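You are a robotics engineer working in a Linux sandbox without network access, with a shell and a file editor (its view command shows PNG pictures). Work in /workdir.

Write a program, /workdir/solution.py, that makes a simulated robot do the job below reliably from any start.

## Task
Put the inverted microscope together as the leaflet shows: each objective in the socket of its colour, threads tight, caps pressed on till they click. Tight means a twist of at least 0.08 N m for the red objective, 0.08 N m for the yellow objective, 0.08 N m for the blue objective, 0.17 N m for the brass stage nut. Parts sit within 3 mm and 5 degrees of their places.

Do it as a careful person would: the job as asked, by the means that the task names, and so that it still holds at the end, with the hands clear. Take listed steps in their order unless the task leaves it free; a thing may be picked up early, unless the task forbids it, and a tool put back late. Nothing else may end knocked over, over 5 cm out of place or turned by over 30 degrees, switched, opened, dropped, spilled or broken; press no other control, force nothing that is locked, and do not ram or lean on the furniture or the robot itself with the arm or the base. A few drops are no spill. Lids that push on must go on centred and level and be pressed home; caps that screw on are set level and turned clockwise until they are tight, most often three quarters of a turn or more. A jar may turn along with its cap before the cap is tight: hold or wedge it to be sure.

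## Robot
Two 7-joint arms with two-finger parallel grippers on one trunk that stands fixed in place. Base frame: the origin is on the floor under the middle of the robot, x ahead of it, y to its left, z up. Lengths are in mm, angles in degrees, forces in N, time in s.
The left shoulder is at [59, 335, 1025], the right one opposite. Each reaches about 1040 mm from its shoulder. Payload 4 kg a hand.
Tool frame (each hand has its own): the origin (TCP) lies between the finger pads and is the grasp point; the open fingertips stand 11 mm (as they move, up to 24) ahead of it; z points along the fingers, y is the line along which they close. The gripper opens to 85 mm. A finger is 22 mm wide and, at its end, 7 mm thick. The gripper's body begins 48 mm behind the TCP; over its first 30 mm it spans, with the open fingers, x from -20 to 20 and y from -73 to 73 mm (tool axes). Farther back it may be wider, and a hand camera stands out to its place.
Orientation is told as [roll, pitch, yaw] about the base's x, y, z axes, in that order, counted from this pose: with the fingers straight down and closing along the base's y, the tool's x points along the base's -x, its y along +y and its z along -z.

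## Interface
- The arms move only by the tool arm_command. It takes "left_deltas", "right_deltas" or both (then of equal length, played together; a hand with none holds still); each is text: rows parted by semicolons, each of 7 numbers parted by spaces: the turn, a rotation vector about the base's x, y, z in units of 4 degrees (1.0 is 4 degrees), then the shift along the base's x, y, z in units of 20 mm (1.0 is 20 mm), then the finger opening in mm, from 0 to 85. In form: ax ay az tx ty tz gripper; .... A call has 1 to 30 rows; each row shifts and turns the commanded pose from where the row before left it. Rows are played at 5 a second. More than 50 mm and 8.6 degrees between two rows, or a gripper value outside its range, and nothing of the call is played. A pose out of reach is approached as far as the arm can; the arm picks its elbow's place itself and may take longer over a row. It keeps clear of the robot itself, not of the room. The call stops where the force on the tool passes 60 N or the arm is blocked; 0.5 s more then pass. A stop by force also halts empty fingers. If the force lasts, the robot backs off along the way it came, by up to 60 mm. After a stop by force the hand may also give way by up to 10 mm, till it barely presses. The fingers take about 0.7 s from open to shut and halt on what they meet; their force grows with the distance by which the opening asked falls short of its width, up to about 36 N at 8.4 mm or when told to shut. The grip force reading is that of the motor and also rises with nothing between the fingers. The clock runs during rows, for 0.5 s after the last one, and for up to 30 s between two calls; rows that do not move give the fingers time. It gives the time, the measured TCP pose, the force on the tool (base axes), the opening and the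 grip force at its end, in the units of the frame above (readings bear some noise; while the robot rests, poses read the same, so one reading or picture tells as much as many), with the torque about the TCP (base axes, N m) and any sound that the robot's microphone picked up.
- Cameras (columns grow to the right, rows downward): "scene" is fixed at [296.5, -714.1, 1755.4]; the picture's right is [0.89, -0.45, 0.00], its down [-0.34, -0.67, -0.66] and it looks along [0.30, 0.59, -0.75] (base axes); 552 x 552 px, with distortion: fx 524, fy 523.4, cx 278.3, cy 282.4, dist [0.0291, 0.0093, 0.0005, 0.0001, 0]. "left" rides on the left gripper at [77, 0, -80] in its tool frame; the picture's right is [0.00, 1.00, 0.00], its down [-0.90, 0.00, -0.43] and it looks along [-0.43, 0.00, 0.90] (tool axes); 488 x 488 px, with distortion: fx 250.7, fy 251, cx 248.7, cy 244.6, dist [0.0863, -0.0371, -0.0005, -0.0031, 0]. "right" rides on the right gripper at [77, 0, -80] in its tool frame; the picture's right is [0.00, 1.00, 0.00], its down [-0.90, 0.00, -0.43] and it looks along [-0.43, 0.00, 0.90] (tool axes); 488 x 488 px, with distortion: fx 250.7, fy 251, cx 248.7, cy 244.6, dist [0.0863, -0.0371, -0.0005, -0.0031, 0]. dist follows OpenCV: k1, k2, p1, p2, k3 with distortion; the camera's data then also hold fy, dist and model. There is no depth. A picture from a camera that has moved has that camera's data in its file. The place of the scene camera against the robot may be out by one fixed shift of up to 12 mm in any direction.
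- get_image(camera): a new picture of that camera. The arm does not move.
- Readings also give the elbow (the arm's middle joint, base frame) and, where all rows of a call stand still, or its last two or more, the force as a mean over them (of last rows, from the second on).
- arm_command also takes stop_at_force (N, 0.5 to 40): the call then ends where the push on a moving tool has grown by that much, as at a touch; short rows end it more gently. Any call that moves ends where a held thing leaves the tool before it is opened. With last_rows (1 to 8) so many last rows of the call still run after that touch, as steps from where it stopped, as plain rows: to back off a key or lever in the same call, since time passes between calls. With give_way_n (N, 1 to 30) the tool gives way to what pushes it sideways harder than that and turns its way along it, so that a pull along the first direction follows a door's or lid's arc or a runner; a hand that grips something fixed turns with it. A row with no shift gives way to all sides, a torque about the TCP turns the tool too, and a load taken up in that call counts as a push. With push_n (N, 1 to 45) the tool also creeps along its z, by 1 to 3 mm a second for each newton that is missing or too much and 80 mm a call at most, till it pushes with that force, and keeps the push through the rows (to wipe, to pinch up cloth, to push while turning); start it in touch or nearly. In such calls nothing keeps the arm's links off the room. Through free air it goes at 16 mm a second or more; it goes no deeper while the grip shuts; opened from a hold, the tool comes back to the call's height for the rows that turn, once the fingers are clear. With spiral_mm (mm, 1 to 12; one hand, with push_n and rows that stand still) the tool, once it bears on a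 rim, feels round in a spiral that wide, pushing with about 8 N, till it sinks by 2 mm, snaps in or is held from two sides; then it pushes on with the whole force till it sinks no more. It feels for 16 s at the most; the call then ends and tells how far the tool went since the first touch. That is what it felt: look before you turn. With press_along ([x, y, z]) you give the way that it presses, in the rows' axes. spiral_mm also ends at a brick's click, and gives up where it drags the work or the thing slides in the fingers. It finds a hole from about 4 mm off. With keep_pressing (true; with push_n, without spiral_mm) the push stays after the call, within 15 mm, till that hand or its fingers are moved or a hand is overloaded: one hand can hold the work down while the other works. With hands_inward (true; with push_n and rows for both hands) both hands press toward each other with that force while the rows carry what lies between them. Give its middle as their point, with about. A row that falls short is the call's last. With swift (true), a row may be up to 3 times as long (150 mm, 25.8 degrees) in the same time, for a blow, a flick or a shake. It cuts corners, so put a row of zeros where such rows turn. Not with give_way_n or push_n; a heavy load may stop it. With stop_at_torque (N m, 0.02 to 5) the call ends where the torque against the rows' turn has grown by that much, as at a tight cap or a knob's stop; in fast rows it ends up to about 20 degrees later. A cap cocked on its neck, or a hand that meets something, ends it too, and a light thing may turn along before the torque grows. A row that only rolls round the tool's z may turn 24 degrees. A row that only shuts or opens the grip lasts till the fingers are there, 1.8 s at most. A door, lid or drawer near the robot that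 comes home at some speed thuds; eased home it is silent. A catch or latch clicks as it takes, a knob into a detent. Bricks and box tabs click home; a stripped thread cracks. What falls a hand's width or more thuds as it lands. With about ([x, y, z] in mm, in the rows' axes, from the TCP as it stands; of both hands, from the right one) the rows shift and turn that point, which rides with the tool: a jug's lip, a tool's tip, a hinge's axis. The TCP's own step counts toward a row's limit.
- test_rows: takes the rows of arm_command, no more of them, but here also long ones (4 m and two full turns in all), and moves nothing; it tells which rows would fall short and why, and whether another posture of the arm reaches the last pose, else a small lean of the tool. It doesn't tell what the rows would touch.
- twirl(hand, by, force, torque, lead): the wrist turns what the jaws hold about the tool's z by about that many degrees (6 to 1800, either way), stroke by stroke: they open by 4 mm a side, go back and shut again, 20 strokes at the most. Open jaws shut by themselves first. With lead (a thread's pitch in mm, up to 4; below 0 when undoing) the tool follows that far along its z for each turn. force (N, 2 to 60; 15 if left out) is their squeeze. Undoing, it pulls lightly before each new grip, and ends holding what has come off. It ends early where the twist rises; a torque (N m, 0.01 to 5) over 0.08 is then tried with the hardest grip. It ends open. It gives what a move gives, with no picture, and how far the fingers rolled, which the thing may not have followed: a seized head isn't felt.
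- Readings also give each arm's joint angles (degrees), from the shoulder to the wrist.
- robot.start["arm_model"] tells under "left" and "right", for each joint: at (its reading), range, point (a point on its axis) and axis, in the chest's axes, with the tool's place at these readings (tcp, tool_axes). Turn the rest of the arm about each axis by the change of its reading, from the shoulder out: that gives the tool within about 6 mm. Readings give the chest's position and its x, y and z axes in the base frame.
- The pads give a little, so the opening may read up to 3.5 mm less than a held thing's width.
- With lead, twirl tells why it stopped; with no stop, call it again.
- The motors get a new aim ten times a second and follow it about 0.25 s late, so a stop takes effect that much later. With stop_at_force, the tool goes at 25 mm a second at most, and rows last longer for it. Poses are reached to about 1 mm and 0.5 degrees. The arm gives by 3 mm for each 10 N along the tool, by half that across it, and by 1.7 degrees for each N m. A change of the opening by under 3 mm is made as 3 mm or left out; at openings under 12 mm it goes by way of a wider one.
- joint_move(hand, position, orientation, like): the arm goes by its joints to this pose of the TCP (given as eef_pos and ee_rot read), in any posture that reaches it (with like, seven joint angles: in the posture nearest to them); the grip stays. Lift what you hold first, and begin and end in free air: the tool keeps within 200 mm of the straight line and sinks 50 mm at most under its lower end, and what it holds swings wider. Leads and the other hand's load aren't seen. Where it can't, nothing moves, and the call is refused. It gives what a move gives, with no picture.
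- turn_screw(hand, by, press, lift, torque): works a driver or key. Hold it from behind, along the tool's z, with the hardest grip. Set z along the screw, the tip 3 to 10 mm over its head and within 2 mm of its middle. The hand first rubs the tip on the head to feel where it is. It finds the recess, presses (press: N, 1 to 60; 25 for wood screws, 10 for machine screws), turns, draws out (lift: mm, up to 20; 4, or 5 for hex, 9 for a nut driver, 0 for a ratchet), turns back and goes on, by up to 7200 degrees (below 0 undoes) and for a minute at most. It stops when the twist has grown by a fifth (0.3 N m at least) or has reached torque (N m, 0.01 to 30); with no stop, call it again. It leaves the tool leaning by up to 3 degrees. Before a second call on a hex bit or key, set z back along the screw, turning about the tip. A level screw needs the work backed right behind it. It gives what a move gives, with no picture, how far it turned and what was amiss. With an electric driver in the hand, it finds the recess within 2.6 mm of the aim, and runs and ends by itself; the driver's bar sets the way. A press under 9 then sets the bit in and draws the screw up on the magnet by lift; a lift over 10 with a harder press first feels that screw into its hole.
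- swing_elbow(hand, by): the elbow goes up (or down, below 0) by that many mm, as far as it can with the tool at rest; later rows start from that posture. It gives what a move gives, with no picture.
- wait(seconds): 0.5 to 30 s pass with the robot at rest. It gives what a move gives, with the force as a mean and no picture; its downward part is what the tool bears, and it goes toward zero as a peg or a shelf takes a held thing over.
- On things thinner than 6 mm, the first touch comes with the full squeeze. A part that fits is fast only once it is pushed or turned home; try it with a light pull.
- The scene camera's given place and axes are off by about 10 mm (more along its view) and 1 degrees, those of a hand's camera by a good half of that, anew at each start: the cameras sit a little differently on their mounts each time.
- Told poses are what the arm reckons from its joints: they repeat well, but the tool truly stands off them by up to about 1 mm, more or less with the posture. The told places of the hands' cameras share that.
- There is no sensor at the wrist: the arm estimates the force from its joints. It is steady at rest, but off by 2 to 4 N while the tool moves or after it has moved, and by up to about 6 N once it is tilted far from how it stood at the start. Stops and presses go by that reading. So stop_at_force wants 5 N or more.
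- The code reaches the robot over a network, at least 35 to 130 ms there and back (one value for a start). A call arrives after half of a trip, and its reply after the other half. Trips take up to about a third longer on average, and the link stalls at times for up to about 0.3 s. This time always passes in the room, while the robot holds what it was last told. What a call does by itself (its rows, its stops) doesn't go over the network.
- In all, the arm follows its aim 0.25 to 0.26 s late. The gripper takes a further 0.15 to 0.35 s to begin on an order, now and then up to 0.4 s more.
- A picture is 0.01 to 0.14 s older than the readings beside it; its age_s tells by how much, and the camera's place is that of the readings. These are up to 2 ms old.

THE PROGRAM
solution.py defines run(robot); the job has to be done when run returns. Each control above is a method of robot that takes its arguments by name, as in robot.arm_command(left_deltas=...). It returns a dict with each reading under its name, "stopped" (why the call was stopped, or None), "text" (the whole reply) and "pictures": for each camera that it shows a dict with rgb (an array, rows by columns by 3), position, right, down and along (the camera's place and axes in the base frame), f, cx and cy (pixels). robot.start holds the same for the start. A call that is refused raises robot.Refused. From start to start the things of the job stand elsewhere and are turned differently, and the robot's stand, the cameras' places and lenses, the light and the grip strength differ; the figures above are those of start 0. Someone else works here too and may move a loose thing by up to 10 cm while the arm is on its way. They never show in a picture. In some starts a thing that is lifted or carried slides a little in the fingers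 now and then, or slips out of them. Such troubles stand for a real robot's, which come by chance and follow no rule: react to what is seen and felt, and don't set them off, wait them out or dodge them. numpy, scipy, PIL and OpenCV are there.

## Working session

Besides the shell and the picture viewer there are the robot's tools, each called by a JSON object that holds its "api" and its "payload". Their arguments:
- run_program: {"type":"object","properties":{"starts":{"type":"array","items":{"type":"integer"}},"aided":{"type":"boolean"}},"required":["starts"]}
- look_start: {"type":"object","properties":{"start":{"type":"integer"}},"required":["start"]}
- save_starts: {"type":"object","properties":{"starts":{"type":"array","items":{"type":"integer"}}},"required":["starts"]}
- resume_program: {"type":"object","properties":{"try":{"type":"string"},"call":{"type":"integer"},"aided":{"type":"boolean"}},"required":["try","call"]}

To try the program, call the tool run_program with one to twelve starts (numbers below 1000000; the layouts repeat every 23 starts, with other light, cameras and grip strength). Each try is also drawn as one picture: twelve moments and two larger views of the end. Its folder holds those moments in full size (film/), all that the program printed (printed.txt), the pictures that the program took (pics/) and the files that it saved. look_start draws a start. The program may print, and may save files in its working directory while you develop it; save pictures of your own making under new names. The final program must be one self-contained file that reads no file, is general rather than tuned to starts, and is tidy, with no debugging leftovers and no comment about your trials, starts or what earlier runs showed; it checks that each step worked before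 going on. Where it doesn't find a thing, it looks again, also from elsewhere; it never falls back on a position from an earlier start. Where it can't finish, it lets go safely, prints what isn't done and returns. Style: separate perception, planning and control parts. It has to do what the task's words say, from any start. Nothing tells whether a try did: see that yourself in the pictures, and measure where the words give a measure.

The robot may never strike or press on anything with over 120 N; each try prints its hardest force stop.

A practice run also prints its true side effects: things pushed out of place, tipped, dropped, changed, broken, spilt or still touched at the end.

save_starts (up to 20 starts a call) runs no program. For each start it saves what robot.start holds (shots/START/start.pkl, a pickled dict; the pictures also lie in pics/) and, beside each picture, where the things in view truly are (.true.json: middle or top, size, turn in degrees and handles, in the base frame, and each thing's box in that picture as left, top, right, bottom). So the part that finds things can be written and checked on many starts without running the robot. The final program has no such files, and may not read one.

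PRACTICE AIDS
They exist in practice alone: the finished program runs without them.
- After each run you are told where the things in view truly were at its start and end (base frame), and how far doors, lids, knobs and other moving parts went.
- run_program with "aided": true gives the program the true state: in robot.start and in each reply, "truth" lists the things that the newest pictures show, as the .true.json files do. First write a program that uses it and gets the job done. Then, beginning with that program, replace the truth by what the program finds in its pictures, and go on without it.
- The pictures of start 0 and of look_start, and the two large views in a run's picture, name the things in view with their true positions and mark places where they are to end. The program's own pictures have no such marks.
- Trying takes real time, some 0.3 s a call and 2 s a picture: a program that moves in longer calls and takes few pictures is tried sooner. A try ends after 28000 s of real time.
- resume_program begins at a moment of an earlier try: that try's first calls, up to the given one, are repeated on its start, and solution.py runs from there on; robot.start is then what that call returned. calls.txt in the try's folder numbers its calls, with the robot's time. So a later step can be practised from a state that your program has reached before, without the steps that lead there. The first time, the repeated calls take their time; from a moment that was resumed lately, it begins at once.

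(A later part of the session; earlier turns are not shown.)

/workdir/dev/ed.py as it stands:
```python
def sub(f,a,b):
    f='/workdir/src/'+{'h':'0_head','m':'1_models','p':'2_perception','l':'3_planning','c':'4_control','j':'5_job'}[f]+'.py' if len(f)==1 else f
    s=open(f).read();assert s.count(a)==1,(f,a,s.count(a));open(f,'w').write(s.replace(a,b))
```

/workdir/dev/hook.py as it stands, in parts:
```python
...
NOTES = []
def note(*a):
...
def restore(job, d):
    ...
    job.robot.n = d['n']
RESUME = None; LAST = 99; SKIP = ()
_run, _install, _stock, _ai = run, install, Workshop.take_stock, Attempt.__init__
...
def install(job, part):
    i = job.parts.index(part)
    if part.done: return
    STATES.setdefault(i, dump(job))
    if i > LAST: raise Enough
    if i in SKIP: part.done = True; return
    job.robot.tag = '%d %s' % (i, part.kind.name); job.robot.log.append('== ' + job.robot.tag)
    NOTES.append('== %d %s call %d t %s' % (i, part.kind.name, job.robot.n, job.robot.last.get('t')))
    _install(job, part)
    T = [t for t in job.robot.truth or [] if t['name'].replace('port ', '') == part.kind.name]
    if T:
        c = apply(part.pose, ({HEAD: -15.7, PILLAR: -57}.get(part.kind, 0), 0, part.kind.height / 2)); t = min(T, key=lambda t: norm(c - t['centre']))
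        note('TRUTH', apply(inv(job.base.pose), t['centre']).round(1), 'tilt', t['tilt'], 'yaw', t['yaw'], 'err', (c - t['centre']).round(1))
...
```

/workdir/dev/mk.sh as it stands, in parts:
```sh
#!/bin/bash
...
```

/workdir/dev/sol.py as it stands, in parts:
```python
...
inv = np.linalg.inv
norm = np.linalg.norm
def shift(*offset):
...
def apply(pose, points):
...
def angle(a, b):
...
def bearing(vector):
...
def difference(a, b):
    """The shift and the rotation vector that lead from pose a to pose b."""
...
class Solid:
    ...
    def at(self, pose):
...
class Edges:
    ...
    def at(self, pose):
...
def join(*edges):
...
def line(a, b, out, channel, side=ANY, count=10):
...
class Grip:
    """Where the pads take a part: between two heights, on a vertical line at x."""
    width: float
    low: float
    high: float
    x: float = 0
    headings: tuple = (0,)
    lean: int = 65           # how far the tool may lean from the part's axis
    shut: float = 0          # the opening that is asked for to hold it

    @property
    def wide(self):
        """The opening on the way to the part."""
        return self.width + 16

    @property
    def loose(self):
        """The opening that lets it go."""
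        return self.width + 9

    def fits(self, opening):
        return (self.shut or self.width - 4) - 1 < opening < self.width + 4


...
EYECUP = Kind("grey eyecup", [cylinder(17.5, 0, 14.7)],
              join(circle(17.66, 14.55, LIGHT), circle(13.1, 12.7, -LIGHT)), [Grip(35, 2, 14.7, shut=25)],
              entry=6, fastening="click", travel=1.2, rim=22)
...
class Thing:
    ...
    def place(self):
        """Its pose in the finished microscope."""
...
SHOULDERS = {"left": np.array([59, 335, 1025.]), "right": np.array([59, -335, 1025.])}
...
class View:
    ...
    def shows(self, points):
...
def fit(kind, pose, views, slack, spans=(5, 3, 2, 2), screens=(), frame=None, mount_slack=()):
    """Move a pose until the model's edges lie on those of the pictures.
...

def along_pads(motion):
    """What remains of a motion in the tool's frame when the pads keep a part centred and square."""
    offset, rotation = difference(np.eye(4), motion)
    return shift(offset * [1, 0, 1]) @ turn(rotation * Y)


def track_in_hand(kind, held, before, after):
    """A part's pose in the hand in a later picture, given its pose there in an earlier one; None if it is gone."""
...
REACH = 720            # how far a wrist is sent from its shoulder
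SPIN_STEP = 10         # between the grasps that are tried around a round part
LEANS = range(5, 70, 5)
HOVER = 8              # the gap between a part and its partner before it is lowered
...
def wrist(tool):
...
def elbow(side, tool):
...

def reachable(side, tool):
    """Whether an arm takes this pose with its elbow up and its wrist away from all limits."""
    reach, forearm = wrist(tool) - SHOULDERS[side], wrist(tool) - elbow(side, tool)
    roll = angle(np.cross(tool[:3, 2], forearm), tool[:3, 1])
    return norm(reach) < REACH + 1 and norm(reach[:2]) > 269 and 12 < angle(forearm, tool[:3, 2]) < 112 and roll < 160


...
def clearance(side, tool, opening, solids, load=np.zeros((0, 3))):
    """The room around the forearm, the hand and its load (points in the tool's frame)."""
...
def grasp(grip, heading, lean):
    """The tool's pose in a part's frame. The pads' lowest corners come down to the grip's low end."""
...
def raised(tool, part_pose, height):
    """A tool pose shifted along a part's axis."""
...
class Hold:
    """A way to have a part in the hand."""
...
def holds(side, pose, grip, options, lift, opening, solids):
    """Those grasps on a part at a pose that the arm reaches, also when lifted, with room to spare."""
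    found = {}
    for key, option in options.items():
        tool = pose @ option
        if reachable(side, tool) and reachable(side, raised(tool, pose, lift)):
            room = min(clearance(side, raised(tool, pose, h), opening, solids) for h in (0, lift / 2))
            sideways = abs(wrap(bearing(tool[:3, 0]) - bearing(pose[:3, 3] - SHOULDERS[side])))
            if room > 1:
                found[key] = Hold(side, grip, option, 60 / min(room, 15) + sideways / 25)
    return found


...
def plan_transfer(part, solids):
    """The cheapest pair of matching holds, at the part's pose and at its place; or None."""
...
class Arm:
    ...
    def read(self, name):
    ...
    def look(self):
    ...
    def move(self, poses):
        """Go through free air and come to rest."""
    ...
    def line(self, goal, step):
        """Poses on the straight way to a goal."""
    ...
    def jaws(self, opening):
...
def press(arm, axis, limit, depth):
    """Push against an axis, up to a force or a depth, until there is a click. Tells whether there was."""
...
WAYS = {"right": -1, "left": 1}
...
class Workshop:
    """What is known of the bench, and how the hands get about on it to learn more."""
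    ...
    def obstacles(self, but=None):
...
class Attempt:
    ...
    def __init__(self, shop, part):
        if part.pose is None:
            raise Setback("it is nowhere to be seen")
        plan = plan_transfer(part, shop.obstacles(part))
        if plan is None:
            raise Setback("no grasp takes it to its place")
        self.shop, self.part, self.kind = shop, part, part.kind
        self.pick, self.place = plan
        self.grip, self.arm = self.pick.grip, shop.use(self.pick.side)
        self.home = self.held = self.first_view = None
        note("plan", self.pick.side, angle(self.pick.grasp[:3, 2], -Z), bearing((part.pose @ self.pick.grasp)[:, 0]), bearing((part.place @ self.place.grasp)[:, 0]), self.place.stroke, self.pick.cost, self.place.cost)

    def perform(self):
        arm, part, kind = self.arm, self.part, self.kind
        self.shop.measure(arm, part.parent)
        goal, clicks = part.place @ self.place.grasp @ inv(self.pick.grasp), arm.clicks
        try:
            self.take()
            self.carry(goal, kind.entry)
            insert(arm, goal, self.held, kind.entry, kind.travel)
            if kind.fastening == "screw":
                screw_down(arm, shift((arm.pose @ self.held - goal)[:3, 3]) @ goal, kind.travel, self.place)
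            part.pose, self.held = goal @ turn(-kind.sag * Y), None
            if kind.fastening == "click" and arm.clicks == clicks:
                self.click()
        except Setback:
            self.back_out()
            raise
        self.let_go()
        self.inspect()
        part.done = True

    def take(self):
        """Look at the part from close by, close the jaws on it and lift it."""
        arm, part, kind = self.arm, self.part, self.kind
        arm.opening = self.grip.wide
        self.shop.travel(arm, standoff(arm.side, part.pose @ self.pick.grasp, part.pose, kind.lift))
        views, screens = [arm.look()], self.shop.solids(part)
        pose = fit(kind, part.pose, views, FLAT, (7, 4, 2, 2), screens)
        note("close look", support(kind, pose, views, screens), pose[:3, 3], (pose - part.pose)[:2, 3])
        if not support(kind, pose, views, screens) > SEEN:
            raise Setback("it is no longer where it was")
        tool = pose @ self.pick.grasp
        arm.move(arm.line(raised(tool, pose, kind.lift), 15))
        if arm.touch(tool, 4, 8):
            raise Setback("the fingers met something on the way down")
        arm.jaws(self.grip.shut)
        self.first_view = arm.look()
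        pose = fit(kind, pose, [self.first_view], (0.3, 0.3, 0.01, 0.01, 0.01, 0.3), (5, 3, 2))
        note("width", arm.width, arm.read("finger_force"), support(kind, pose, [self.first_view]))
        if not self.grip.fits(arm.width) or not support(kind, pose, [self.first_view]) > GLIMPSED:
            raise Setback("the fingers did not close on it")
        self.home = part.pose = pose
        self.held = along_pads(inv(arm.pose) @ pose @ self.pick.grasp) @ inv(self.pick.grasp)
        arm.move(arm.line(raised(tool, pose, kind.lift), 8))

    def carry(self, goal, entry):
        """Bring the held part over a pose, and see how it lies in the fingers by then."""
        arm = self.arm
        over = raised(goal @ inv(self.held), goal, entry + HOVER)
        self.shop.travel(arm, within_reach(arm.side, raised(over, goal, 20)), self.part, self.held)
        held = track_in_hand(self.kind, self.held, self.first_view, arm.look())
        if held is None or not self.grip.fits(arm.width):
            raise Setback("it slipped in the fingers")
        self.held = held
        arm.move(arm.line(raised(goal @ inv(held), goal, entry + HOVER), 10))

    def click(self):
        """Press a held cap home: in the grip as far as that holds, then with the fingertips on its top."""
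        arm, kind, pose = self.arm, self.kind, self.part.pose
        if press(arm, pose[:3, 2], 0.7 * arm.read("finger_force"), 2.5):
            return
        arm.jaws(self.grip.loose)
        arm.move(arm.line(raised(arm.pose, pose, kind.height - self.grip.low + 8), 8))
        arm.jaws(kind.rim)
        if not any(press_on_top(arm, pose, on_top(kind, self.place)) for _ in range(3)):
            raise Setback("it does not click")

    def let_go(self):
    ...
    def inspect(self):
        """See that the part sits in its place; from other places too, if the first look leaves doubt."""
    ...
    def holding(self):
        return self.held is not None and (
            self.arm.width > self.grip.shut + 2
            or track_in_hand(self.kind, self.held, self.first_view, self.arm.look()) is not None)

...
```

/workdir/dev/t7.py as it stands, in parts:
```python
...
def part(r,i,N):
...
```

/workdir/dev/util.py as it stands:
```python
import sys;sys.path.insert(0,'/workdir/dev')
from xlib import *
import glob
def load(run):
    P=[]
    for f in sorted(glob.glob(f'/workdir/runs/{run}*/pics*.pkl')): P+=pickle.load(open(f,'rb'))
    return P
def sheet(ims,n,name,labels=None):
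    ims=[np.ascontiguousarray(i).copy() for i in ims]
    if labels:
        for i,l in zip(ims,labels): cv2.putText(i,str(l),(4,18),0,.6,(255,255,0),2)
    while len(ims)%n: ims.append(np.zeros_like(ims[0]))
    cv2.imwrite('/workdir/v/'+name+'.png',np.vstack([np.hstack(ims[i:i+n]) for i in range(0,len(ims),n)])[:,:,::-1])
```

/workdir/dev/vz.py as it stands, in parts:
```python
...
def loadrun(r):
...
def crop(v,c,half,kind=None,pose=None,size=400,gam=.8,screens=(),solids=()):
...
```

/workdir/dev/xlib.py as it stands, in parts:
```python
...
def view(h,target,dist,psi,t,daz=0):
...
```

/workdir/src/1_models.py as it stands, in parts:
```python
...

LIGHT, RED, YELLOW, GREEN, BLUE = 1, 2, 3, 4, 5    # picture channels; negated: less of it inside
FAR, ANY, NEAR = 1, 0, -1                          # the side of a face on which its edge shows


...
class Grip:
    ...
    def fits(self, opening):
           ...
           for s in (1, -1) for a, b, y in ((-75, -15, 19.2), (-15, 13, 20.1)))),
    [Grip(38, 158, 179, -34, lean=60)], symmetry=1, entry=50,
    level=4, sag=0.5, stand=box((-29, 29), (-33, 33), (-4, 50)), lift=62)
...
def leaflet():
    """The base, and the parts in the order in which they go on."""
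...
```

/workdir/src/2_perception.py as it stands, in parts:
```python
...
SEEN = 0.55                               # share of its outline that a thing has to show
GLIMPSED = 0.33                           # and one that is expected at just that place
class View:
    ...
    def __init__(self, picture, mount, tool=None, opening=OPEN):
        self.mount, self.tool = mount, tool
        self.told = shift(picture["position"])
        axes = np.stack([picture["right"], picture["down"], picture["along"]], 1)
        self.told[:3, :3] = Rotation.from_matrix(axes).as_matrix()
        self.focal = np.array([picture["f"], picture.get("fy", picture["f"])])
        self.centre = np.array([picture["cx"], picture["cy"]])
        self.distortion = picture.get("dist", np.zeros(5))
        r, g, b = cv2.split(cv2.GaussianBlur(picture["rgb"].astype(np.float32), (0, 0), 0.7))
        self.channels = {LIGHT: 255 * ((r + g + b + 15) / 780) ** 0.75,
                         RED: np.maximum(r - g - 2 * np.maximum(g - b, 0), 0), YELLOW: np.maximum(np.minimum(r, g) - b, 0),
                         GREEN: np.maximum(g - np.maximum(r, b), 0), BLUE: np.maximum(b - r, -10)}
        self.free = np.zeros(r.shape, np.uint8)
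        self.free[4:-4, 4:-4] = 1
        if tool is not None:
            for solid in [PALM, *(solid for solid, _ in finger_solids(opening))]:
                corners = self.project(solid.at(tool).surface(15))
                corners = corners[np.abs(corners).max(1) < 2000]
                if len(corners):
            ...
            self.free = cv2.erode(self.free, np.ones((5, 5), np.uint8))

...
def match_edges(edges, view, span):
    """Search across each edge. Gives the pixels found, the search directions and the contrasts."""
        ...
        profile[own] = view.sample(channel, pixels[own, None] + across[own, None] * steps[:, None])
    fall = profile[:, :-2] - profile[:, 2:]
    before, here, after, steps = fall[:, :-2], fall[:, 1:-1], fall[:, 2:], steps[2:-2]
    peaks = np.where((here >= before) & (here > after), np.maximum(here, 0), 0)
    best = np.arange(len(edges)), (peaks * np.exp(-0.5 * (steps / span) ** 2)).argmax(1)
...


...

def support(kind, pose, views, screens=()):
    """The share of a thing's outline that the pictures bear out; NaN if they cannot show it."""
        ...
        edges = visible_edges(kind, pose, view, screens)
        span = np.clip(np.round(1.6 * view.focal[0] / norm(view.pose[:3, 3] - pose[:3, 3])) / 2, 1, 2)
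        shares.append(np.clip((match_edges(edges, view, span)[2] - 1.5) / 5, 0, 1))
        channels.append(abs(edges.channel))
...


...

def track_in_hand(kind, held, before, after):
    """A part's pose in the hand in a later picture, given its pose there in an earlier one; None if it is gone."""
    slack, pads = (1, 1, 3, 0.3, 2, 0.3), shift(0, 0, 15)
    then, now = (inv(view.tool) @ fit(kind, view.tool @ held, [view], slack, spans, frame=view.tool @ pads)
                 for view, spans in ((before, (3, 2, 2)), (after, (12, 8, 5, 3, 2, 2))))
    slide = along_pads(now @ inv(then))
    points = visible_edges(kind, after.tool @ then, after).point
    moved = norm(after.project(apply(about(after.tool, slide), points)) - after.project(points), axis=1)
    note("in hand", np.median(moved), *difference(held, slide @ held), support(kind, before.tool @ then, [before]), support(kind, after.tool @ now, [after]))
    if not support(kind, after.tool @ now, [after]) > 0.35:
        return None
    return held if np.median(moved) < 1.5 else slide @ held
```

View /workdir/v/a.png

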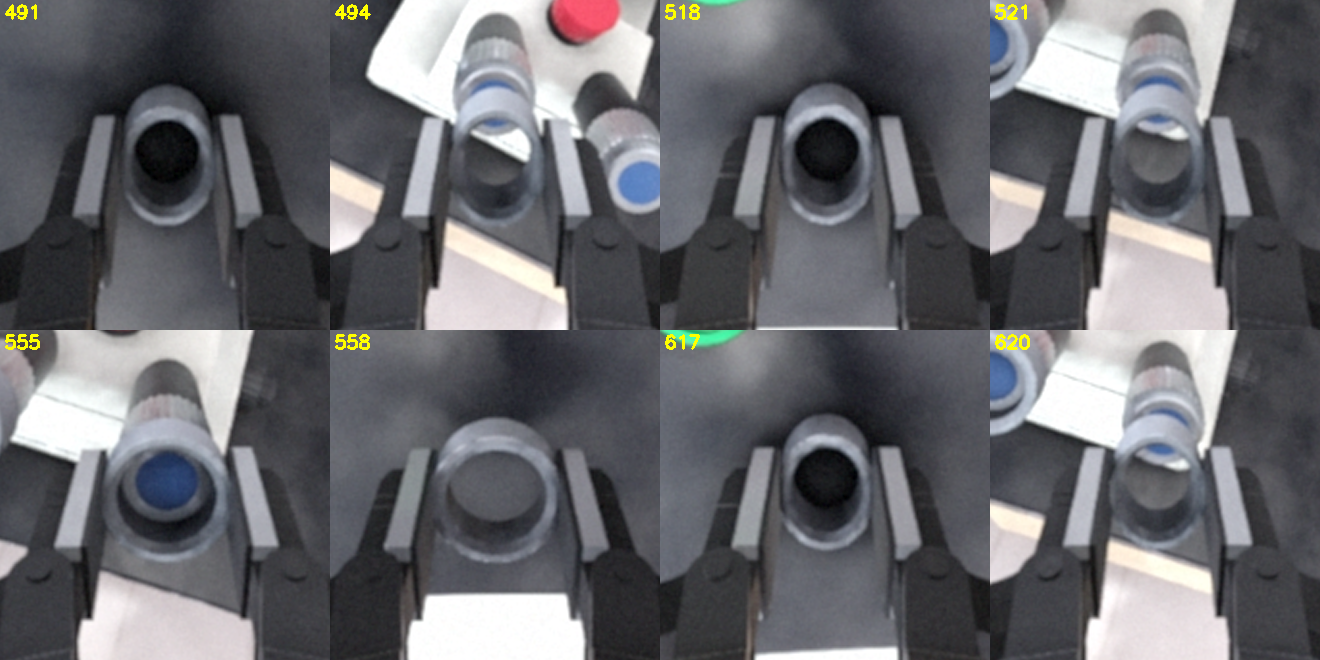

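```bash
cd /workdir/dev; cat > a1.py <<'E'
from vz import *
P,S,V=loadrun('016_start4')
c=np.array([476,331,923.])
ns=[p['n'] for p in P if 108<p['n']<135 and V[p['n']].shows(c[None])[0]]
ims=[crop(V[n],c,80,size=330) for n in ns[:4]]
P,S,V=loadrun('016_start3')
pose=S['end']['things'][0][0]@shift(-33,0,72.5)
n2=[p['n'] for p in P if 62<p['n']<90 and V[p['n']].shows(pose[None,:3,3])[0]][:4]
ims+=[crop(V[n],apply(pose,(0,0,10)),40,size=330,gam=.5) for n in n2]
sheet(ims,4,'a',ns[:4]+n2)
E
python a1.py; cat ../runs/016_start4/printed.txt | head -5; sed -n 105,113p ../runs/016_start4/calls.txt | cut -c1-200
```

```text
yellow objective: the left arm was stopped: stopped in row 7 (left hand): the held thing left the tool; the commanded pose is now the measured one
yellow objective: it is nowhere to be seen
yellow objective: it is nowhere to be seen
yellow objective: it is nowhere to be seen
yellow objective: it is nowhere to be seen
105 265.6 s get_image
106 267.1 s arm_command
107 268.9 s arm_command
108 270.0 s arm_command
109 270.1 s get_image
110 271.5 s arm_command
111 273.6 s arm_command
112 273.7 s get_image
113 273.8 s get_image
```

View /workdir/v/a.png

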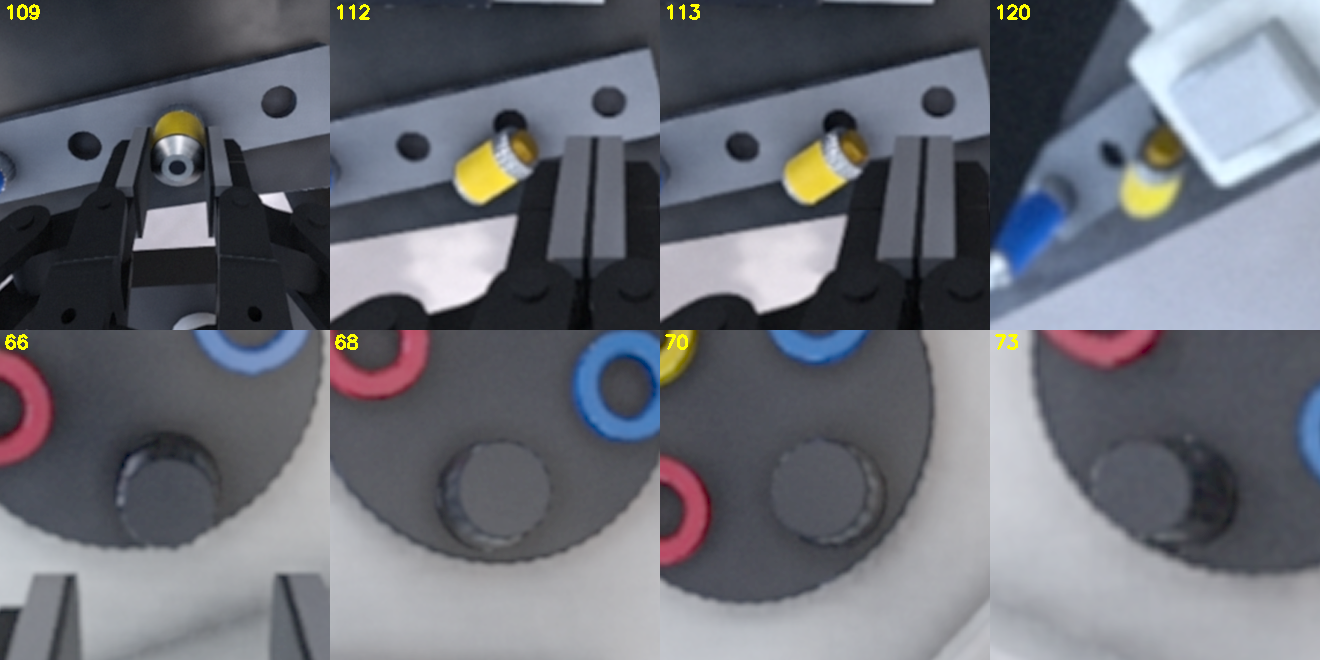

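```bash
cd /workdir/dev; cat > p1.py <<'E'
from ed import sub
sub('j','''        self.home = self.held = self.first_view = None
''','''        self.home = self.held = self.first_view = None
        self.clicks = self.arm.clicks
''')
sub('j','''        goal, clicks = part.place @ self.place.grasp @ inv(self.pick.grasp), arm.clicks
''','''        goal = part.place @ self.place.grasp @ inv(self.pick.grasp)
''')
sub('j','''            if kind.fastening == "click" and arm.clicks == clicks:
                self.click()
''','''            if kind.fastening == "click":
                self.click()
''')
sub('j','''        self.let_go()
        self.inspect()
''','''        self.let_go()
        if kind.fastening != "click":
            self.inspect()
''')
sub('j','''        if press(arm, pose[:3, 2], 0.7 * arm.read("finger_force"), 2.5):
            return
        arm.jaws(self.grip.loose)
        arm.move(arm.line(raised(arm.pose, pose, kind.height - self.grip.low + 8), 8))
        arm.jaws(kind.rim)
''','''        if arm.clicks == self.clicks:
            press(arm, pose[:3, 2], 0.7 * arm.read("finger_force"), 2.5)
        arm.jaws(self.grip.loose)
        if arm.clicks > self.clicks:
            return
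        arm.move(arm.line(raised(arm.pose, pose, kind.height - self.grip.low + 8), 8))
        arm.jaws(kind.rim)
''')
sub('j','''        self.first_view = arm.look()
        pose = fit(kind, pose''','''        self.first_view, kind = arm.look(), self.in_hand
        pose = fit(kind, pose''')
sub('j','''        self.clicks = self.arm.clicks
''','''        self.in_hand = squeezed(part.kind, self.grip, self.pick.grasp)
        self.clicks = self.arm.clicks
''')
sub('j','''track_in_hand(self.kind, self.held, self.first_view, arm.look())''','''track_in_hand(self.in_hand, self.held, self.first_view, arm.look())''')
sub('j','''track_in_hand(self.kind, self.held, self.first_view, self.arm.look())''','''track_in_hand(self.in_hand, self.held, self.first_view, self.arm.look())''')
sub('p','''def along_pads(motion):''','''def squeezed(kind, grip, grasp):
    """A part as it looks between the pads; a soft one is oval there."""
    across = grasp[:3, 1]
    squeeze = np.eye(4)
    squeeze[:3, :3] -= np.outer(across, across) * grip.give / grip.width
    return replace(kind, edges=kind.edges.at(squeeze))


def along_pads(motion):''')
sub('m','''    shut: float = 0          # the opening that is asked for to hold it
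''','''    shut: float = 0          # the opening that is asked for to hold it
    give: float = 0          # how much narrower that makes it
''')
sub('m','''[Grip(35, 2, 14.7, shut=25)]''','''[Grip(35, 2, 14.7, shut=25, give=9)]''')
sub('/workdir/dev/hook.py','''    _install(job, part)
''','''    if getattr(part.parent, 'failed', 0): part.failed = part.done = True; return
    try: _install(job, part)
    except Setback:
        if not GO_ON: raise
        part.failed = part.done = True; note('FAILED'); return
''')
sub('/workdir/dev/hook.py','RESUME = None;','GO_ON = False; RESUME = None;')
E
python p1.py; cd ..; dev/mk.sh - - "GO_ON=True; ATTEMPTS=3"; cd dev; cat > a2.py <<'E'
from vz import *
P,S,V=loadrun('016_start13')
for a,b,k in((491,494,13),(518,521,14)):
    pose=S[k]['things'][k+1][0];T=V[a].tool
    g=inv(pose)@T;K=squeezed(EYECUP,EYECUP.grips[0],g)
    pose=fit(K,pose,[V[a]],(0.3, 0.3, 0.01, 0.01, 0.01, 0.3), (5, 3, 2))
    track_in_hand(K,inv(T)@pose,V[a],V[b])
print(NOTES)
E
python a2.py
cat > a3.py <<'E'
from vz import *
class R: start=pickle.load(open('/workdir/shots/0/start.pkl','rb'))
for f in sys.argv[1:]:
    P,S=pickle.load(open(glob.glob(f'/workdir/runs/{f}/all.pkl')[0],'rb'))
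    shop=Workshop(R);shop.robot=type('r',(),{})();restore(shop,S[0]);out=[]
    for p in shop.parts:
        pl=plan_transfer(p,shop.obstacles(p))
        out.append('NONE' if not pl else '%s%d%s'%(pl[0].side[0],round(angle(pl[0].grasp[:3,2],-Z)),'*'*(pl[0].grip is not p.kind.grips[0])))
        p.pose,p.done=p.place,True
    print(f,' '.join(out),flush=True)
E
(python a3.py 016_start3 016_start4 016_start5 016_start6 016_start7 & python a3.py 016_start9 016_start13 016_start14 016_start18 016_start19; wait)
```

```text
-rw-r--r-- 1 agent agent 70526 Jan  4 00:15 solution.py
['   in hand 0.34 [ 0.28  0.   -0.88] [ 0.   -1.07 -0.  ] 1.00 0.54', '   in hand 8.78 [-0.38  0.   -6.05] [-0.   -0.13 -0.  ] 0.96 0.47']
016_start9 l10 l10 l15 l10 l15 l25 l15 l15 l15 r15* r10 r10 l10 r10 r10 NONE l35 l35 l45
016_start3 l10 l10 l15 l15 l25 l25 l15 l15 l20 r5 r10 r10 l10 r10 r10 l45 r35 r35 r35
016_start13 l10 l10 l10 l10 l10 l10 l10 l10 l10 l5 r10 r10 l10 r10 r10 l50 l15 l25 l30
016_start4 l10 l10 l5 l10 l10 l15 l10 l10 l10 l15* r10 r10 r15 r10 r10 l40 l35 l30 r45
016_start14 r10 r10 r10 r10 r10 r10 r10 r40 r20 r5 r10 r10 r10 r10 r10 r20 r10 r10 r10
016_start5 l10 l10 l10 l10 l10 l15 l10 l10 l10 l20* r10 r10 l10 r10 r10 l45 l25 l40 l45
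016_start18 l10 l10 l10 l10 l10 l15 l10 l10 l10 l5 r10 l10 l10 r10 r10 NONE l25 l25 l30
016_start6 l10 l10 l10 l10 l10 l10 l10 l10 l10 l5 r10 r10 l10 r10 r10 l40 l30 l35 l30
016_start19 l10 l10 l10 l10 l10 l15 l10 l10 l10 r15* r10 r10 l10 r10 r10 r60 l25 l35 r45
016_start7 l10 l10 l10 l10 l10 l15 l10 l10 l10 l5 r10 r10 l10 r10 r10 l40 l35 l35 l45
```

```bash
cd /workdir/dev; cat > a4.py <<'E'
from vz import *
class R: start=pickle.load(open('/workdir/shots/0/start.pkl','rb'))
for f in sorted(glob.glob('/workdir/runs/016*')):
    P,S=pickle.load(open(f+'/all.pkl','rb'))
    shop=Workshop(R);shop.robot=type('r',(),{})();restore(shop,S[0])
    for p in shop.parts[:15]: p.pose,p.done=p.place,True
    p=shop.parts[15];print(f[-7:],'base',shop.base.pose[:2,3].round(),round(bearing(shop.base.pose[:,0])),'pillar',p.pose[:2,3].round(),round(bearing(p.pose[:,0])))
    if f[-2:] in('t9','18'):
      g=p.kind.grips[0]
      for side in WAYS:
        for lean in (20,30,40,45,50,55,60,70):
            o=[]
            for pose,lift in((p.pose,62),(p.place,58)):
                t=pose@grasp(g,0,lean);u=raised(t,pose,lift);fa=lambda t:wrist(t)-elbow(side,t)
                o+=['r%d/%d h%d bend %d/%d roll %d cl %d'%(norm(wrist(t)-SHOULDERS[side]),norm(wrist(u)-SHOULDERS[side]),norm((wrist(t)-SHOULDERS[side])[:2]),angle(fa(t),t[:3,2]),angle(fa(u),t[:3,2]),angle(np.cross(t[:3,2],fa(t)),t[:3,1]),clearance(side,t,g.wide,shop.obstacles(p)))]
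            print('  ',side,lean,' | '.join(o))
E
python a4.py; grep -A14 '== 15' ../runs/015_start0/log.txt | cut -c1-170
```

```text
start13 base [611. 227.] 13 pillar [836. 109.] 29
start14 base [ 591. -309.] -37 pillar [ 640. -549.] -3
start18 base [643. 141.] 3 pillar [799. -30.] 24
   right 20 r739/770 h650 bend 97/101 roll 1 cl 30 | r851/880 h744 bend 102/105 roll 31 cl 30
   right 30 r683/715 h599 bend 63/77 roll 1 cl 30 | r804/833 h703 bend 94/97 roll 33 cl 30
   right 40 r629/660 h555 bend 41/52 roll 2 cl 30 | r759/788 h669 bend 86/89 roll 35 cl 30
   right 45 r603/633 h535 bend 30/41 roll 3 cl 30 | r737/765 h654 bend 82/85 roll 37 cl 30
   right 50 r577/607 h517 bend 20/30 roll 5 cl 30 | r715/743 h640 bend 64/81 roll 48 cl 30
   right 55 r553/581 h501 bend 10/20 roll 10 cl 30 | r695/721 h628 bend 56/66 roll 56 cl 30
   right 60 r530/557 h487 bend 1/10 roll 79 cl 30 | r676/701 h618 bend 50/57 roll 66 cl 30
   right 70 r493/516 h467 bend 19/9 roll 174 cl 30 | r643/666 h604 bend 44/47 roll 89 cl 30
   left 20 r817/845 h738 bend 103/107 roll 52 cl 30 | r732/766 h604 bend 99/109 roll 19 cl 30
   left 30 r785/812 h712 bend 98/102 roll 54 cl 30 | r680/715 h557 bend 71/85 roll 25 cl 30
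   left 40 r754/780 h693 bend 93/96 roll 57 cl 30 | r629/664 h517 bend 53/63 roll 33 cl 30
   left 45 r739/764 h685 bend 90/93 roll 58 cl 30 | r604/638 h499 bend 44/54 roll 40 cl 30
   left 50 r725/749 h678 bend 80/90 roll 68 cl 30 | r579/612 h483 bend 37/46 roll 49 cl 30
   left 55 r712/735 h672 bend 75/87 roll 76 cl 30 | r554/587 h468 bend 31/39 roll 62 cl 30
   left 60 r700/721 h668 bend 71/78 roll 83 cl 30 | r531/563 h456 bend 28/33 roll 79 cl 30
   left 70 r680/697 h662 bend 69/72 roll 96 cl 30 | r491/520 h439 bend 30/29 roll 118 cl 30
start19 base [647. 151.] 4 pillar [864.   5.] 37
_start3 base [667.  34.] -6 pillar [ 781. -172.] -19
_start4 base [643. 155.] 6 pillar [758. -14.] 13
_start5 base [646. 159.] 7 pillar [786.  -6.] 16
_start6 base [633. 170.] 6 pillar [754. -23.] 11
_start7 base [641. 145.] 4 pillar [775. -35.] 7
_start9 base [686. 121.] 2 pillar [876. -77.] 15
   right 20 r790/819 h707 bend 95/99 roll 3 cl 30 | r870/899 h766 bend 101/104 roll 30 cl 30
   right 30 r733/763 h656 bend 82/90 roll 3 cl 30 | r822/851 h723 bend 93/96 roll 31 cl 30
   right 40 r680/709 h612 bend 49/62 roll 5 cl 30 | r776/805 h688 bend 84/88 roll 33 cl 30
   right 45 r654/682 h592 bend 37/48 roll 6 cl 30 | r754/781 h673 bend 80/83 roll 35 cl 30
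   right 50 r628/656 h574 bend 27/37 roll 8 cl 30 | r732/759 h659 bend 70/79 roll 40 cl 30
   right 55 r605/631 h557 bend 16/26 roll 14 cl 30 | r711/737 h646 bend 57/74 roll 50 cl 30
   right 60 r583/607 h544 bend 7/16 roll 33 cl 30 | r692/716 h636 bend 50/59 roll 61 cl 30
   right 70 r548/568 h524 bend 14/6 roll 164 cl 30 | r659/681 h621 bend 42/46 roll 84 cl 30
   left 20 r882/908 h809 bend 99/102 roll 44 cl 30 | r772/804 h652 bend 103/106 roll 18 cl 30
   left 30 r842/868 h776 bend 92/96 roll 46 cl 30 | r719/752 h604 bend 81/98 roll 22 cl 30
   left 40 r805/830 h749 bend 85/89 roll 48 cl 30 | r668/701 h564 bend 57/69 roll 30 cl 30
   left 45 r788/811 h737 bend 82/85 roll 50 cl 30 | r643/675 h546 bend 48/58 roll 35 cl 30
   left 50 r771/793 h727 bend 79/82 roll 53 cl 30 | r618/650 h529 bend 40/49 roll 43 cl 30
   left 55 r755/777 h718 bend 75/78 roll 55 cl 30 | r594/625 h514 bend 33/41 roll 55 cl 30
   left 60 r741/761 h711 bend 72/75 roll 58 cl 30 | r571/601 h502 bend 28/34 roll 71 cl 30
   left 70 r718/734 h701 bend 61/68 roll 80 cl 30 | r533/559 h485 bend 28/28 roll 111 cl 30
== 15 lamp pillar
565 1410.3 r 14  [723.7,-198.0,1172.7] [0.3,45.0,-177.0] F [0.0,0.6,-0.7] T [0.09,0.06,0.11] w 54.0 0.2 q [-11,26,-45,73,45,49,-38] 
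566 picture right
567 1411.9 r 4  [748.0,-196.8,1147.9] [0.4,45.1,-176.9] F [-1.6,2.0,-0.5] T [-0.07,-0.09,0.1] w 54.0 0.0 q [-9,30,-43,72,47,47,-39] 
568 1415.7 r 16 {'stop_at_force': 8} [748.4,-196.8,1085.8] [0.4,45.1,-176.9] F [-0.4,1.6,0.6] T [0.09,0.27,0.13] w 54.0 0.1 q [-8,31,-37,80,52,37,-47] 
569 1417.5 r 1  [748.3,-196.3,1085.8] [0.5,45.1,-176.8] F [-0.3,1.7,0.4] T [0.05,0.18,0.09] w 37.9 35.5 q [-8,31,-37,80,52,37,-47] 
570 picture right
571 1420.2 r 9  [748.0,-197.1,1148.1] [0.4,44.9,-176.8] F [-0.6,-1.1,-6.6] T [0.33,0.01,0.17] w 37.9 36.0 q [-10,30,-43,71,47,47,-39] 
572 1423.0 r 11  [743.8,-18.2,1224.4] [0.0,45.2,170.9] F [1.2,2.2,-4.4] T [-0.07,0.45,-0.01] w 37.9 35.3 q [29,45,-31,25,58,82,-48] 
573 1424.2 r 3  [744.6,-18.1,1205.6] [-0.1,45.2,170.9] F [0.3,2.5,-3.2] T [-0.13,0.37,-0.04] w 37.9 35.5 q [27,44,-31,32,58,78,-52] 
574 picture right
575 1425.5 r 2  [745.5,-17.4,1199.3] [0.0,45.0,170.9] F [-0.7,1.9,-4.1] T [0.03,0.35,-0.02] w 37.9 35.7 q [27,44,-31,32,58,78,-52] 
576 1427.2 r 27 {'stop_at_force': 6} [745.2,-17.3,1192.0] [0.1,45.0,171.0] F [-0.7,0.9,-6.2] T [-0.05,0.22,0.1] w 37.9 36.0 q [27,43,-31,35,58,77,-53] {'stopped': "stoppe
577 1428.3 r 2  [746.7,-18.0,1199.4] [0.0,45.0,170.9] F [-0.8,1.0,-6.1] T [0.17,0.15,0.11] w 37.9 35.3 q [27,44,-31,32,57,78,-52] 
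578 1429.5 r 3  [745.8,-18.0,1200.5] [0.0,45.0,170.9] F [-0.8,1.0,-5.3] T [0.12,0.13,0.07] w 37.9 35.9 q [27,44,-31,32,57,78,-52] 
```

```bash
cd /workdir/dev; python - <<'E'
import pickle
s=pickle.load(open('/workdir/shots/0/start.pkl','rb'))
m=s['arm_model']['right']
print([j['range'] for j in (m['joints'] if isinstance(m,dict) else m)])
E
cat > p2.py <<'E'
from ed import sub
sub('l','''def reachable(side, tool):
    """Whether an arm takes this pose with its elbow up and its wrist away from all limits."""
    reach, forearm = wrist(tool) - SHOULDERS[side], wrist(tool) - elbow(side, tool)
    roll = angle(np.cross(tool[:3, 2], forearm), tool[:3, 1])
    return norm(reach) < REACH + 1 and norm(reach[:2]) > 269 and 12 < angle(forearm, tool[:3, 2]) < 112 and roll < 160
''','''def wrist_angles(side, tool):
    """How far the wrist is bent, and how far the hand is rolled from its easiest way round."""
    forearm = wrist(tool) - elbow(side, tool)
    return angle(forearm, tool[:3, 2]), angle(np.cross(tool[:3, 2], forearm), tool[:3, 1])


def reachable(side, tool):
    """Whether an arm takes this pose with its elbow up and its wrist away from all limits."""
    reach = wrist(tool) - SHOULDERS[side]
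    if norm(reach) > REACH + 1 or norm(reach[:2]) < 269:
        return False
    bend, roll = wrist_angles(side, tool)
    return bend < 25 or (bend < 112 and roll < 160)
''')
sub('l','''            if room > 1:
                found[key] = Hold(side, grip, option, 60 / min(room, 15) + sideways / 25)''','''            stiff = max(15 - wrist_angles(side, tool)[0], 0)
            if room > 1:
                found[key] = Hold(side, grip, option, 60 / min(room, 15) + sideways / 25 + stiff)''')
sub('m','-34, lean=60)','-34, lean=70)')
sub('l','LEANS = range(5, 70, 5)','LEANS = range(5, 75, 5)')
sub('m','''LIGHT, RED, YELLOW, GREEN, BLUE = 1, 2, 3, 4, 5    # picture channels; negated: less of it inside
''','''LIGHT, RED, YELLOW, GREEN, BLUE = 1, 2, 3, 4, 5    # picture channels; negated: less of it inside
SHADE = 6                                          # lighter or darker inside
''')
sub('p','''        self.free = np.zeros(r.shape''','''        self.channels[SHADE] = self.channels[LIGHT]
        self.free = np.zeros(r.shape''')
sub('p','''    fall = profile[:, :-2] - profile[:, 2:]
''','''    fall = profile[:, :-2] - profile[:, 2:]
    fall[edges.channel == SHADE] = np.abs(fall[edges.channel == SHADE])
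''')
sub('p','''def squeezed(kind, grip, grasp):
    """A part as it looks between the pads; a soft one is oval there."""
    across = grasp[:3, 1]
    squeeze = np.eye(4)
    squeeze[:3, :3] -= np.outer(across, across) * grip.give / grip.width
    return replace(kind, edges=kind.edges.at(squeeze))
''','''def squeezed(kind, grip, grasp):
    """A part as it looks between the pads: before any background, and oval if it is soft."""
    across = grasp[:3, 1]
    squeeze = np.eye(4)
    squeeze[:3, :3] -= np.outer(across, across) * grip.give / grip.width
    edges = kind.edges.at(squeeze)
    return replace(kind, edges=replace(edges, channel=np.where(abs(edges.channel) == LIGHT, SHADE, edges.channel)))
''')
s=open('/workdir/src/2_perception.py').read()
s=s[:s.index('def track_in_hand')]+'''def track_in_hand(kind, held, before, after):
    """A part's pose in the hand in a later picture, given its pose there in an earlier one; None if it is gone.

    A slide is believed only where it explains the picture clearly better than no slide does.
    """
    slack, pads = (1, 1, 3, 0.3, 2, 0.3), shift(0, 0, 15)

    def refit(view, start):
        return inv(view.tool) @ fit(kind, view.tool @ start, [view], slack, (3, 2, 2), frame=view.tool @ pads)

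    def share(pose):
        return np.nan_to_num(support(kind, after.tool @ pose, [after], span=1))

    then = refit(before, held)
    now = max((refit(after, shift(x, 0, z) @ then) for x in (0, -2, 2) for z in (0, -2, 2, 4, 7)), key=share)
    slide = along_pads(now @ inv(then))
    note("in hand", share(then), share(now), *difference(held, slide @ held))
    if share(now) > max(SEEN, share(then) + 0.25):
        return slide @ held
    return held if share(then) > GLIMPSED else None
'''
open('/workdir/src/2_perception.py','w').write(s+'\n\n')
sub('p','''def support(kind, pose, views, screens=()):''','''def support(kind, pose, views, screens=(), span=2):''')
sub('p','''        span = np.clip(np.round(1.6 * view.focal[0] / norm(view.pose[:3, 3] - pose[:3, 3])) / 2, 1, 2)
        shares.append(np.clip((match_edges(edges, view, span)[2] - 1.5) / 5, 0, 1))''','''        pixels = np.clip(np.round(1.6 * view.focal[0] / norm(view.pose[:3, 3] - pose[:3, 3])) / 2, 1, span)
        shares.append(np.clip((match_edges(edges, view, pixels)[2] - 1.5) / 5, 0, 1))''')
E
python p2.py; tail -c 200 ../src/1_models.py | cat -A | tail -4; cd ..; dev/mk.sh - - "GO_ON=True; ATTEMPTS=3"; cd dev; cat > a2.py <<'E'
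# in-hand tracking on all recorded pairs
from vz import *
kinds=[p.kind for p in leaflet()[1]]
for r in sys.argv[1:]:
  P,S,V=loadrun(r)
  for a,b in zip(P,P[1:]):
    if not a['tag'] or a['tag']!=b['tag']: continue
    k=int(a['tag'].split()[0]);K=kinds[k];w=[p['state'][p['cam']+'_gripper_width'] for p in(a,b)]
    G=[g for g in K.grips if g.fits(w[0])]
    if not G or abs(w[0]-w[1])>2 or k not in S or b['n']-a['n']>5: continue
    pose=S[k]['things'][k+1][0];va,vb=V[a['n']],V[b['n']];T=va.tool
    if norm((pose-T)[:2,3])>70: continue
    K=squeezed(K,G[0],inv(pose)@T)
    pose=fit(K,pose,[va],(1, 1, 0.01, 0.01, 0.01, 0.3), (5, 3, 2));t=time.time()
    h=inv(T)@pose;o=track_in_hand(K,h,va,vb)
    print(r,a['n'],a['tag'],NOTES[-1],'GONE' if o is None else '' if o is h else 'SLID')
E
python a2.py 016_start13 013_start0 013_start2 015_start0 | cut -c5-
```

```text
    skins += [(solid.surface(20), 10) for solid in body]$
    return np.vstack([p for p, _ in skins]), np.concatenate([np.full(len(p), b) for p, b in skins])$
$
$
-rw-r--r-- 1 agent agent 71171 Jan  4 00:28 solution.py
start13 51 0 black socket stopper    in hand 0.77 0.82 [-0.04  0.    0.56] [ 0.   -0.19 -0.  ] 
start13 71 1 red objective    in hand 1.00 1.00 [ 0.11  0.   -0.37] [-0.   -0.22 -0.  ] 
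start13 113 2 yellow objective    in hand 1.00 1.00 [-0.15  0.   -0.8 ] [ 0.   -0.54 -0.  ] 
start13 153 3 blue objective    in hand 0.95 1.00 [ 0.53  0.   -1.66] [-0.   -0.83  0.  ] 
start13 191 4 stage plate    in hand 0.72 0.92 [0.12 0.   0.77] [ 0.   -0.08  0.  ] 
start13 209 5 brass stage nut    in hand 0.74 0.79 [-1.52  0.    1.86] [ 0.    0.35 -0.  ] 
start13 364 7 blue dish ring    in hand 0.81 0.88 [ 1.51  0.   -1.66] [ 0.    1.11 -0.  ] 
start13 384 8 pink culture dish    in hand 0.61 0.88 [0.11 0.   0.42] [0.   0.96 0.  ] SLID
start13 399 9 binocular head    in hand 0.64 0.84 [ 0.66  0.   -1.82] [-0.   -0.18 -0.  ] 
start13 421 10 eyepiece    in hand 0.97 1.00 [ 0.2   0.   -0.91] [-0.   -0.18  0.  ] 
start13 436 11 eyepiece    in hand 0.95 0.96 [ 0.03  0.   -0.27] [ 0.   -0.61 -0.  ] 
start13 457 12 red cap    in hand 1.00 1.00 [ 0.53  0.   -0.5 ] [ 0.  -0.1 -0. ] 
start13 491 13 grey eyecup    in hand 0.59 0.74 [ 0.    0.   -0.61] [-0.    1.56 -0.  ] 
start13 518 14 grey eyecup    in hand 0.57 0.70 [-0.09  0.   -0.42] [ 0.    1.23 -0.  ] 
start13 617 14 grey eyecup    in hand 0.58 0.74 [-0.05  0.    0.04] [0.   0.69 0.  ] 
start0 51 0 black socket stopper    in hand 0.83 0.82 [-0.52  0.    0.03] [ 0.  -0.5 -0. ] 
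start0 72 1 red objective    in hand 0.72 0.79 [-0.71  0.    0.75] [ 0.   -0.47 -0.  ] 
start0 119 2 yellow objective    in hand 0.61 0.78 [ 0.5   0.   -0.83] [ 0.   -0.94 -0.  ] 
start0 170 3 blue objective    in hand 0.57 0.78 [-0.58  0.    0.43] [ 0.   -0.39  0.  ] 
start0 215 4 stage plate    in hand 0.71 0.96 [-0.29  0.    0.58] [-0.    0.03 -0.  ] 
start0 231 5 brass stage nut    in hand 0.69 1.00 [-0.32  0.    1.2 ] [-0.    0.74 -0.  ] SLID
start0 317 6 brass stage nut    in hand 0.18 0.67 [0.37 0.   0.57] [ 0.   -0.66  0.  ] SLID
start0 385 7 blue dish ring    in hand 0.89 0.85 [-0.01  0.    0.13] [0.  0.1 0. ] 
start0 405 8 pink culture dish    in hand 0.90 0.94 [ 1.39  0.   -1.31] [-0.   -1.11 -0.  ] 
start0 420 9 binocular head    in hand 0.70 0.80 [ 1.75  0.   -0.98] [0.   1.17 0.  ] 
start0 448 10 eyepiece    in hand 0.84 0.98 [ 0.33  0.   -0.23] [-0.   -0.09 -0.  ] 
start0 469 11 eyepiece    in hand 0.92 0.94 [ 1.78  0.   -1.08] [0.   0.95 0.  ] 
start0 490 12 red cap    in hand 1.00 1.00 [ 0.49  0.   -0.21] [-0.    0.01  0.  ] 
start0 522 13 grey eyecup    in hand 0.16 0.27 [-1.7   0.   -1.63] [ 0.   -0.09 -0.  ] GONE
start0 552 14 grey eyecup    in hand 0.16 0.40 [2.07 0.   7.63] [ 0.   -0.08  0.  ] GONE
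start0 585 15 lamp pillar    in hand 0.99 1.00 [2.12 0.   2.71] [0.   1.08 0.  ] 
start0 608 16 condenser    in hand 0.90 0.93 [-0.14  0.    0.55] [-0.    0.15 -0.  ] 
start0 625 17 green filter    in hand 0.71 0.99 [-1.06  0.    1.15] [ 0.   -0.47  0.  ] SLID
start0 642 18 lamp house    in hand 0.94 0.97 [-0.79  0.    0.23] [ 0.   -0.78  0.  ] 
start2 50 0 black socket stopper    in hand 0.72 0.90 [0.01 0.   0.28] [ 0.   -0.13 -0.  ] 
start2 69 1 red objective    in hand 1.00 1.00 [ 0.31  0.   -0.07] [ 0.   -0.03  0.  ] 
start2 115 2 yellow objective    in hand 1.00 1.00 [-0.06  0.   -0.41] [ 0.   -0.38  0.  ] 
start2 152 3 blue objective    in hand 1.00 1.00 [ 0.07  0.   -0.16] [-0.   -0.51 -0.  ] 
start2 190 4 stage plate    in hand 0.65 0.95 [-0.15  0.    0.82] [-0.   -0.03 -0.  ] SLID
start2 206 5 brass stage nut    in hand 0.61 0.60 [-1.89  0.    2.34] [0.  0.3 0. ] 
start2 264 6 brass stage nut    in hand 0.50 0.65 [-2.07  0.    2.97] [0.   0.55 0.  ] 
start2 320 7 blue dish ring    in hand 0.91 0.91 [-0.3   0.    0.16] [ 0.   -0.68  0.  ] 
start2 340 8 pink culture dish    in hand 0.84 0.85 [-0.9   0.    0.72] [-0.    0.74 -0.  ] 
start2 356 9 binocular head    in hand 0.75 0.81 [-0.34  0.   -0.24] [ 0.   -0.02  0.  ] 
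start2 380 10 eyepiece    in hand 0.90 0.92 [ 2.04  0.   -1.52] [-0.    1.05 -0.  ] 
start2 398 11 eyepiece    in hand 0.92 0.94 [-2.    0.    0.79] [ 0.   -1.52 -0.  ] 
start2 418 12 red cap    in hand 1.00 1.00 [ 0.21  0.   -0.31] [ 0.   -0.13 -0.  ] 
start2 447 13 grey eyecup    in hand 0.24 0.50 [2.03 0.   8.63] [ 0.   -0.11 -0.  ] GONE
start2 480 14 grey eyecup    in hand 0.16 0.47 [2.03 0.   7.74] [-0.   -0.06  0.  ] GONE
start2 513 15 lamp pillar    in hand 0.95 0.95 [1.72 0.   2.45] [-0.    0.88 -0.  ] 
start2 533 16 condenser    in hand 0.93 0.99 [-1.05  0.    0.94] [ 0.    0.01 -0.  ] 
start2 550 17 green filter    in hand 1.00 1.00 [-0.45  0.    0.83] [-0.    0.17 -0.  ] 
start2 569 18 lamp house    in hand 0.81 0.89 [-0.69  0.    2.57] [-0.    0.73  0.  ] 
start0 570 15 lamp pillar    in hand 0.97 1.00 [0.76 0.   0.79] [0.   0.31 0.  ] 
start0 594 16 condenser    in hand 0.93 0.94 [-0.32  0.   -0.1 ] [-0.   -0.38 -0.  ] 
start0 614 17 green filter    in hand 0.65 0.97 [-0.16  0.    0.96] [0.  0.1 0. ] SLID
start0 637 18 lamp house    in hand 0.76 0.93 [-1.85  0.    2.57] [ 0.   -1.01  0.  ] Traceback (most recent call last):
  File "<stdin>", line 4, in <module>
KeyError: 'joints'
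```

```bash
cd /workdir/dev; python - <<'E'
from ed import sub
sub('p','''    now = max((refit(after, shift(x, 0, z) @ then) for x in (0, -2, 2) for z in (0, -2, 2, 4, 7)), key=share)
''','''    now = max((refit(after, shift(x, 0, z) @ then) for x in (0, -2, 2) for z in (0, -2, 2, 4, 7)),
              key=lambda pose: share(pose) - 0.04 * norm((pose - then)[:3, 3] * [2, 1, 1]))
''')
import pickle
s=pickle.load(open('/workdir/shots/0/start.pkl','rb'))
m=s['arm_model']['right'];print(m.keys(), m.get('range'))
E
cd ..; dev/mk.sh - - "GO_ON=True; ATTEMPTS=3"
```

```text
dict_keys(['at', 'range', 'point', 'axis', 'slides', 'tcp', 'tool_axes']) [[-175.0, 175.0], [-126.0, 126.0], [-175.0, 175.0], [2.0, 145.0], [-175.0, 175.0], [-117.0, 117.0], [-175.0, 175.0]]
-rw-r--r-- 1 agent agent 71252 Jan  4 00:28 solution.py
```

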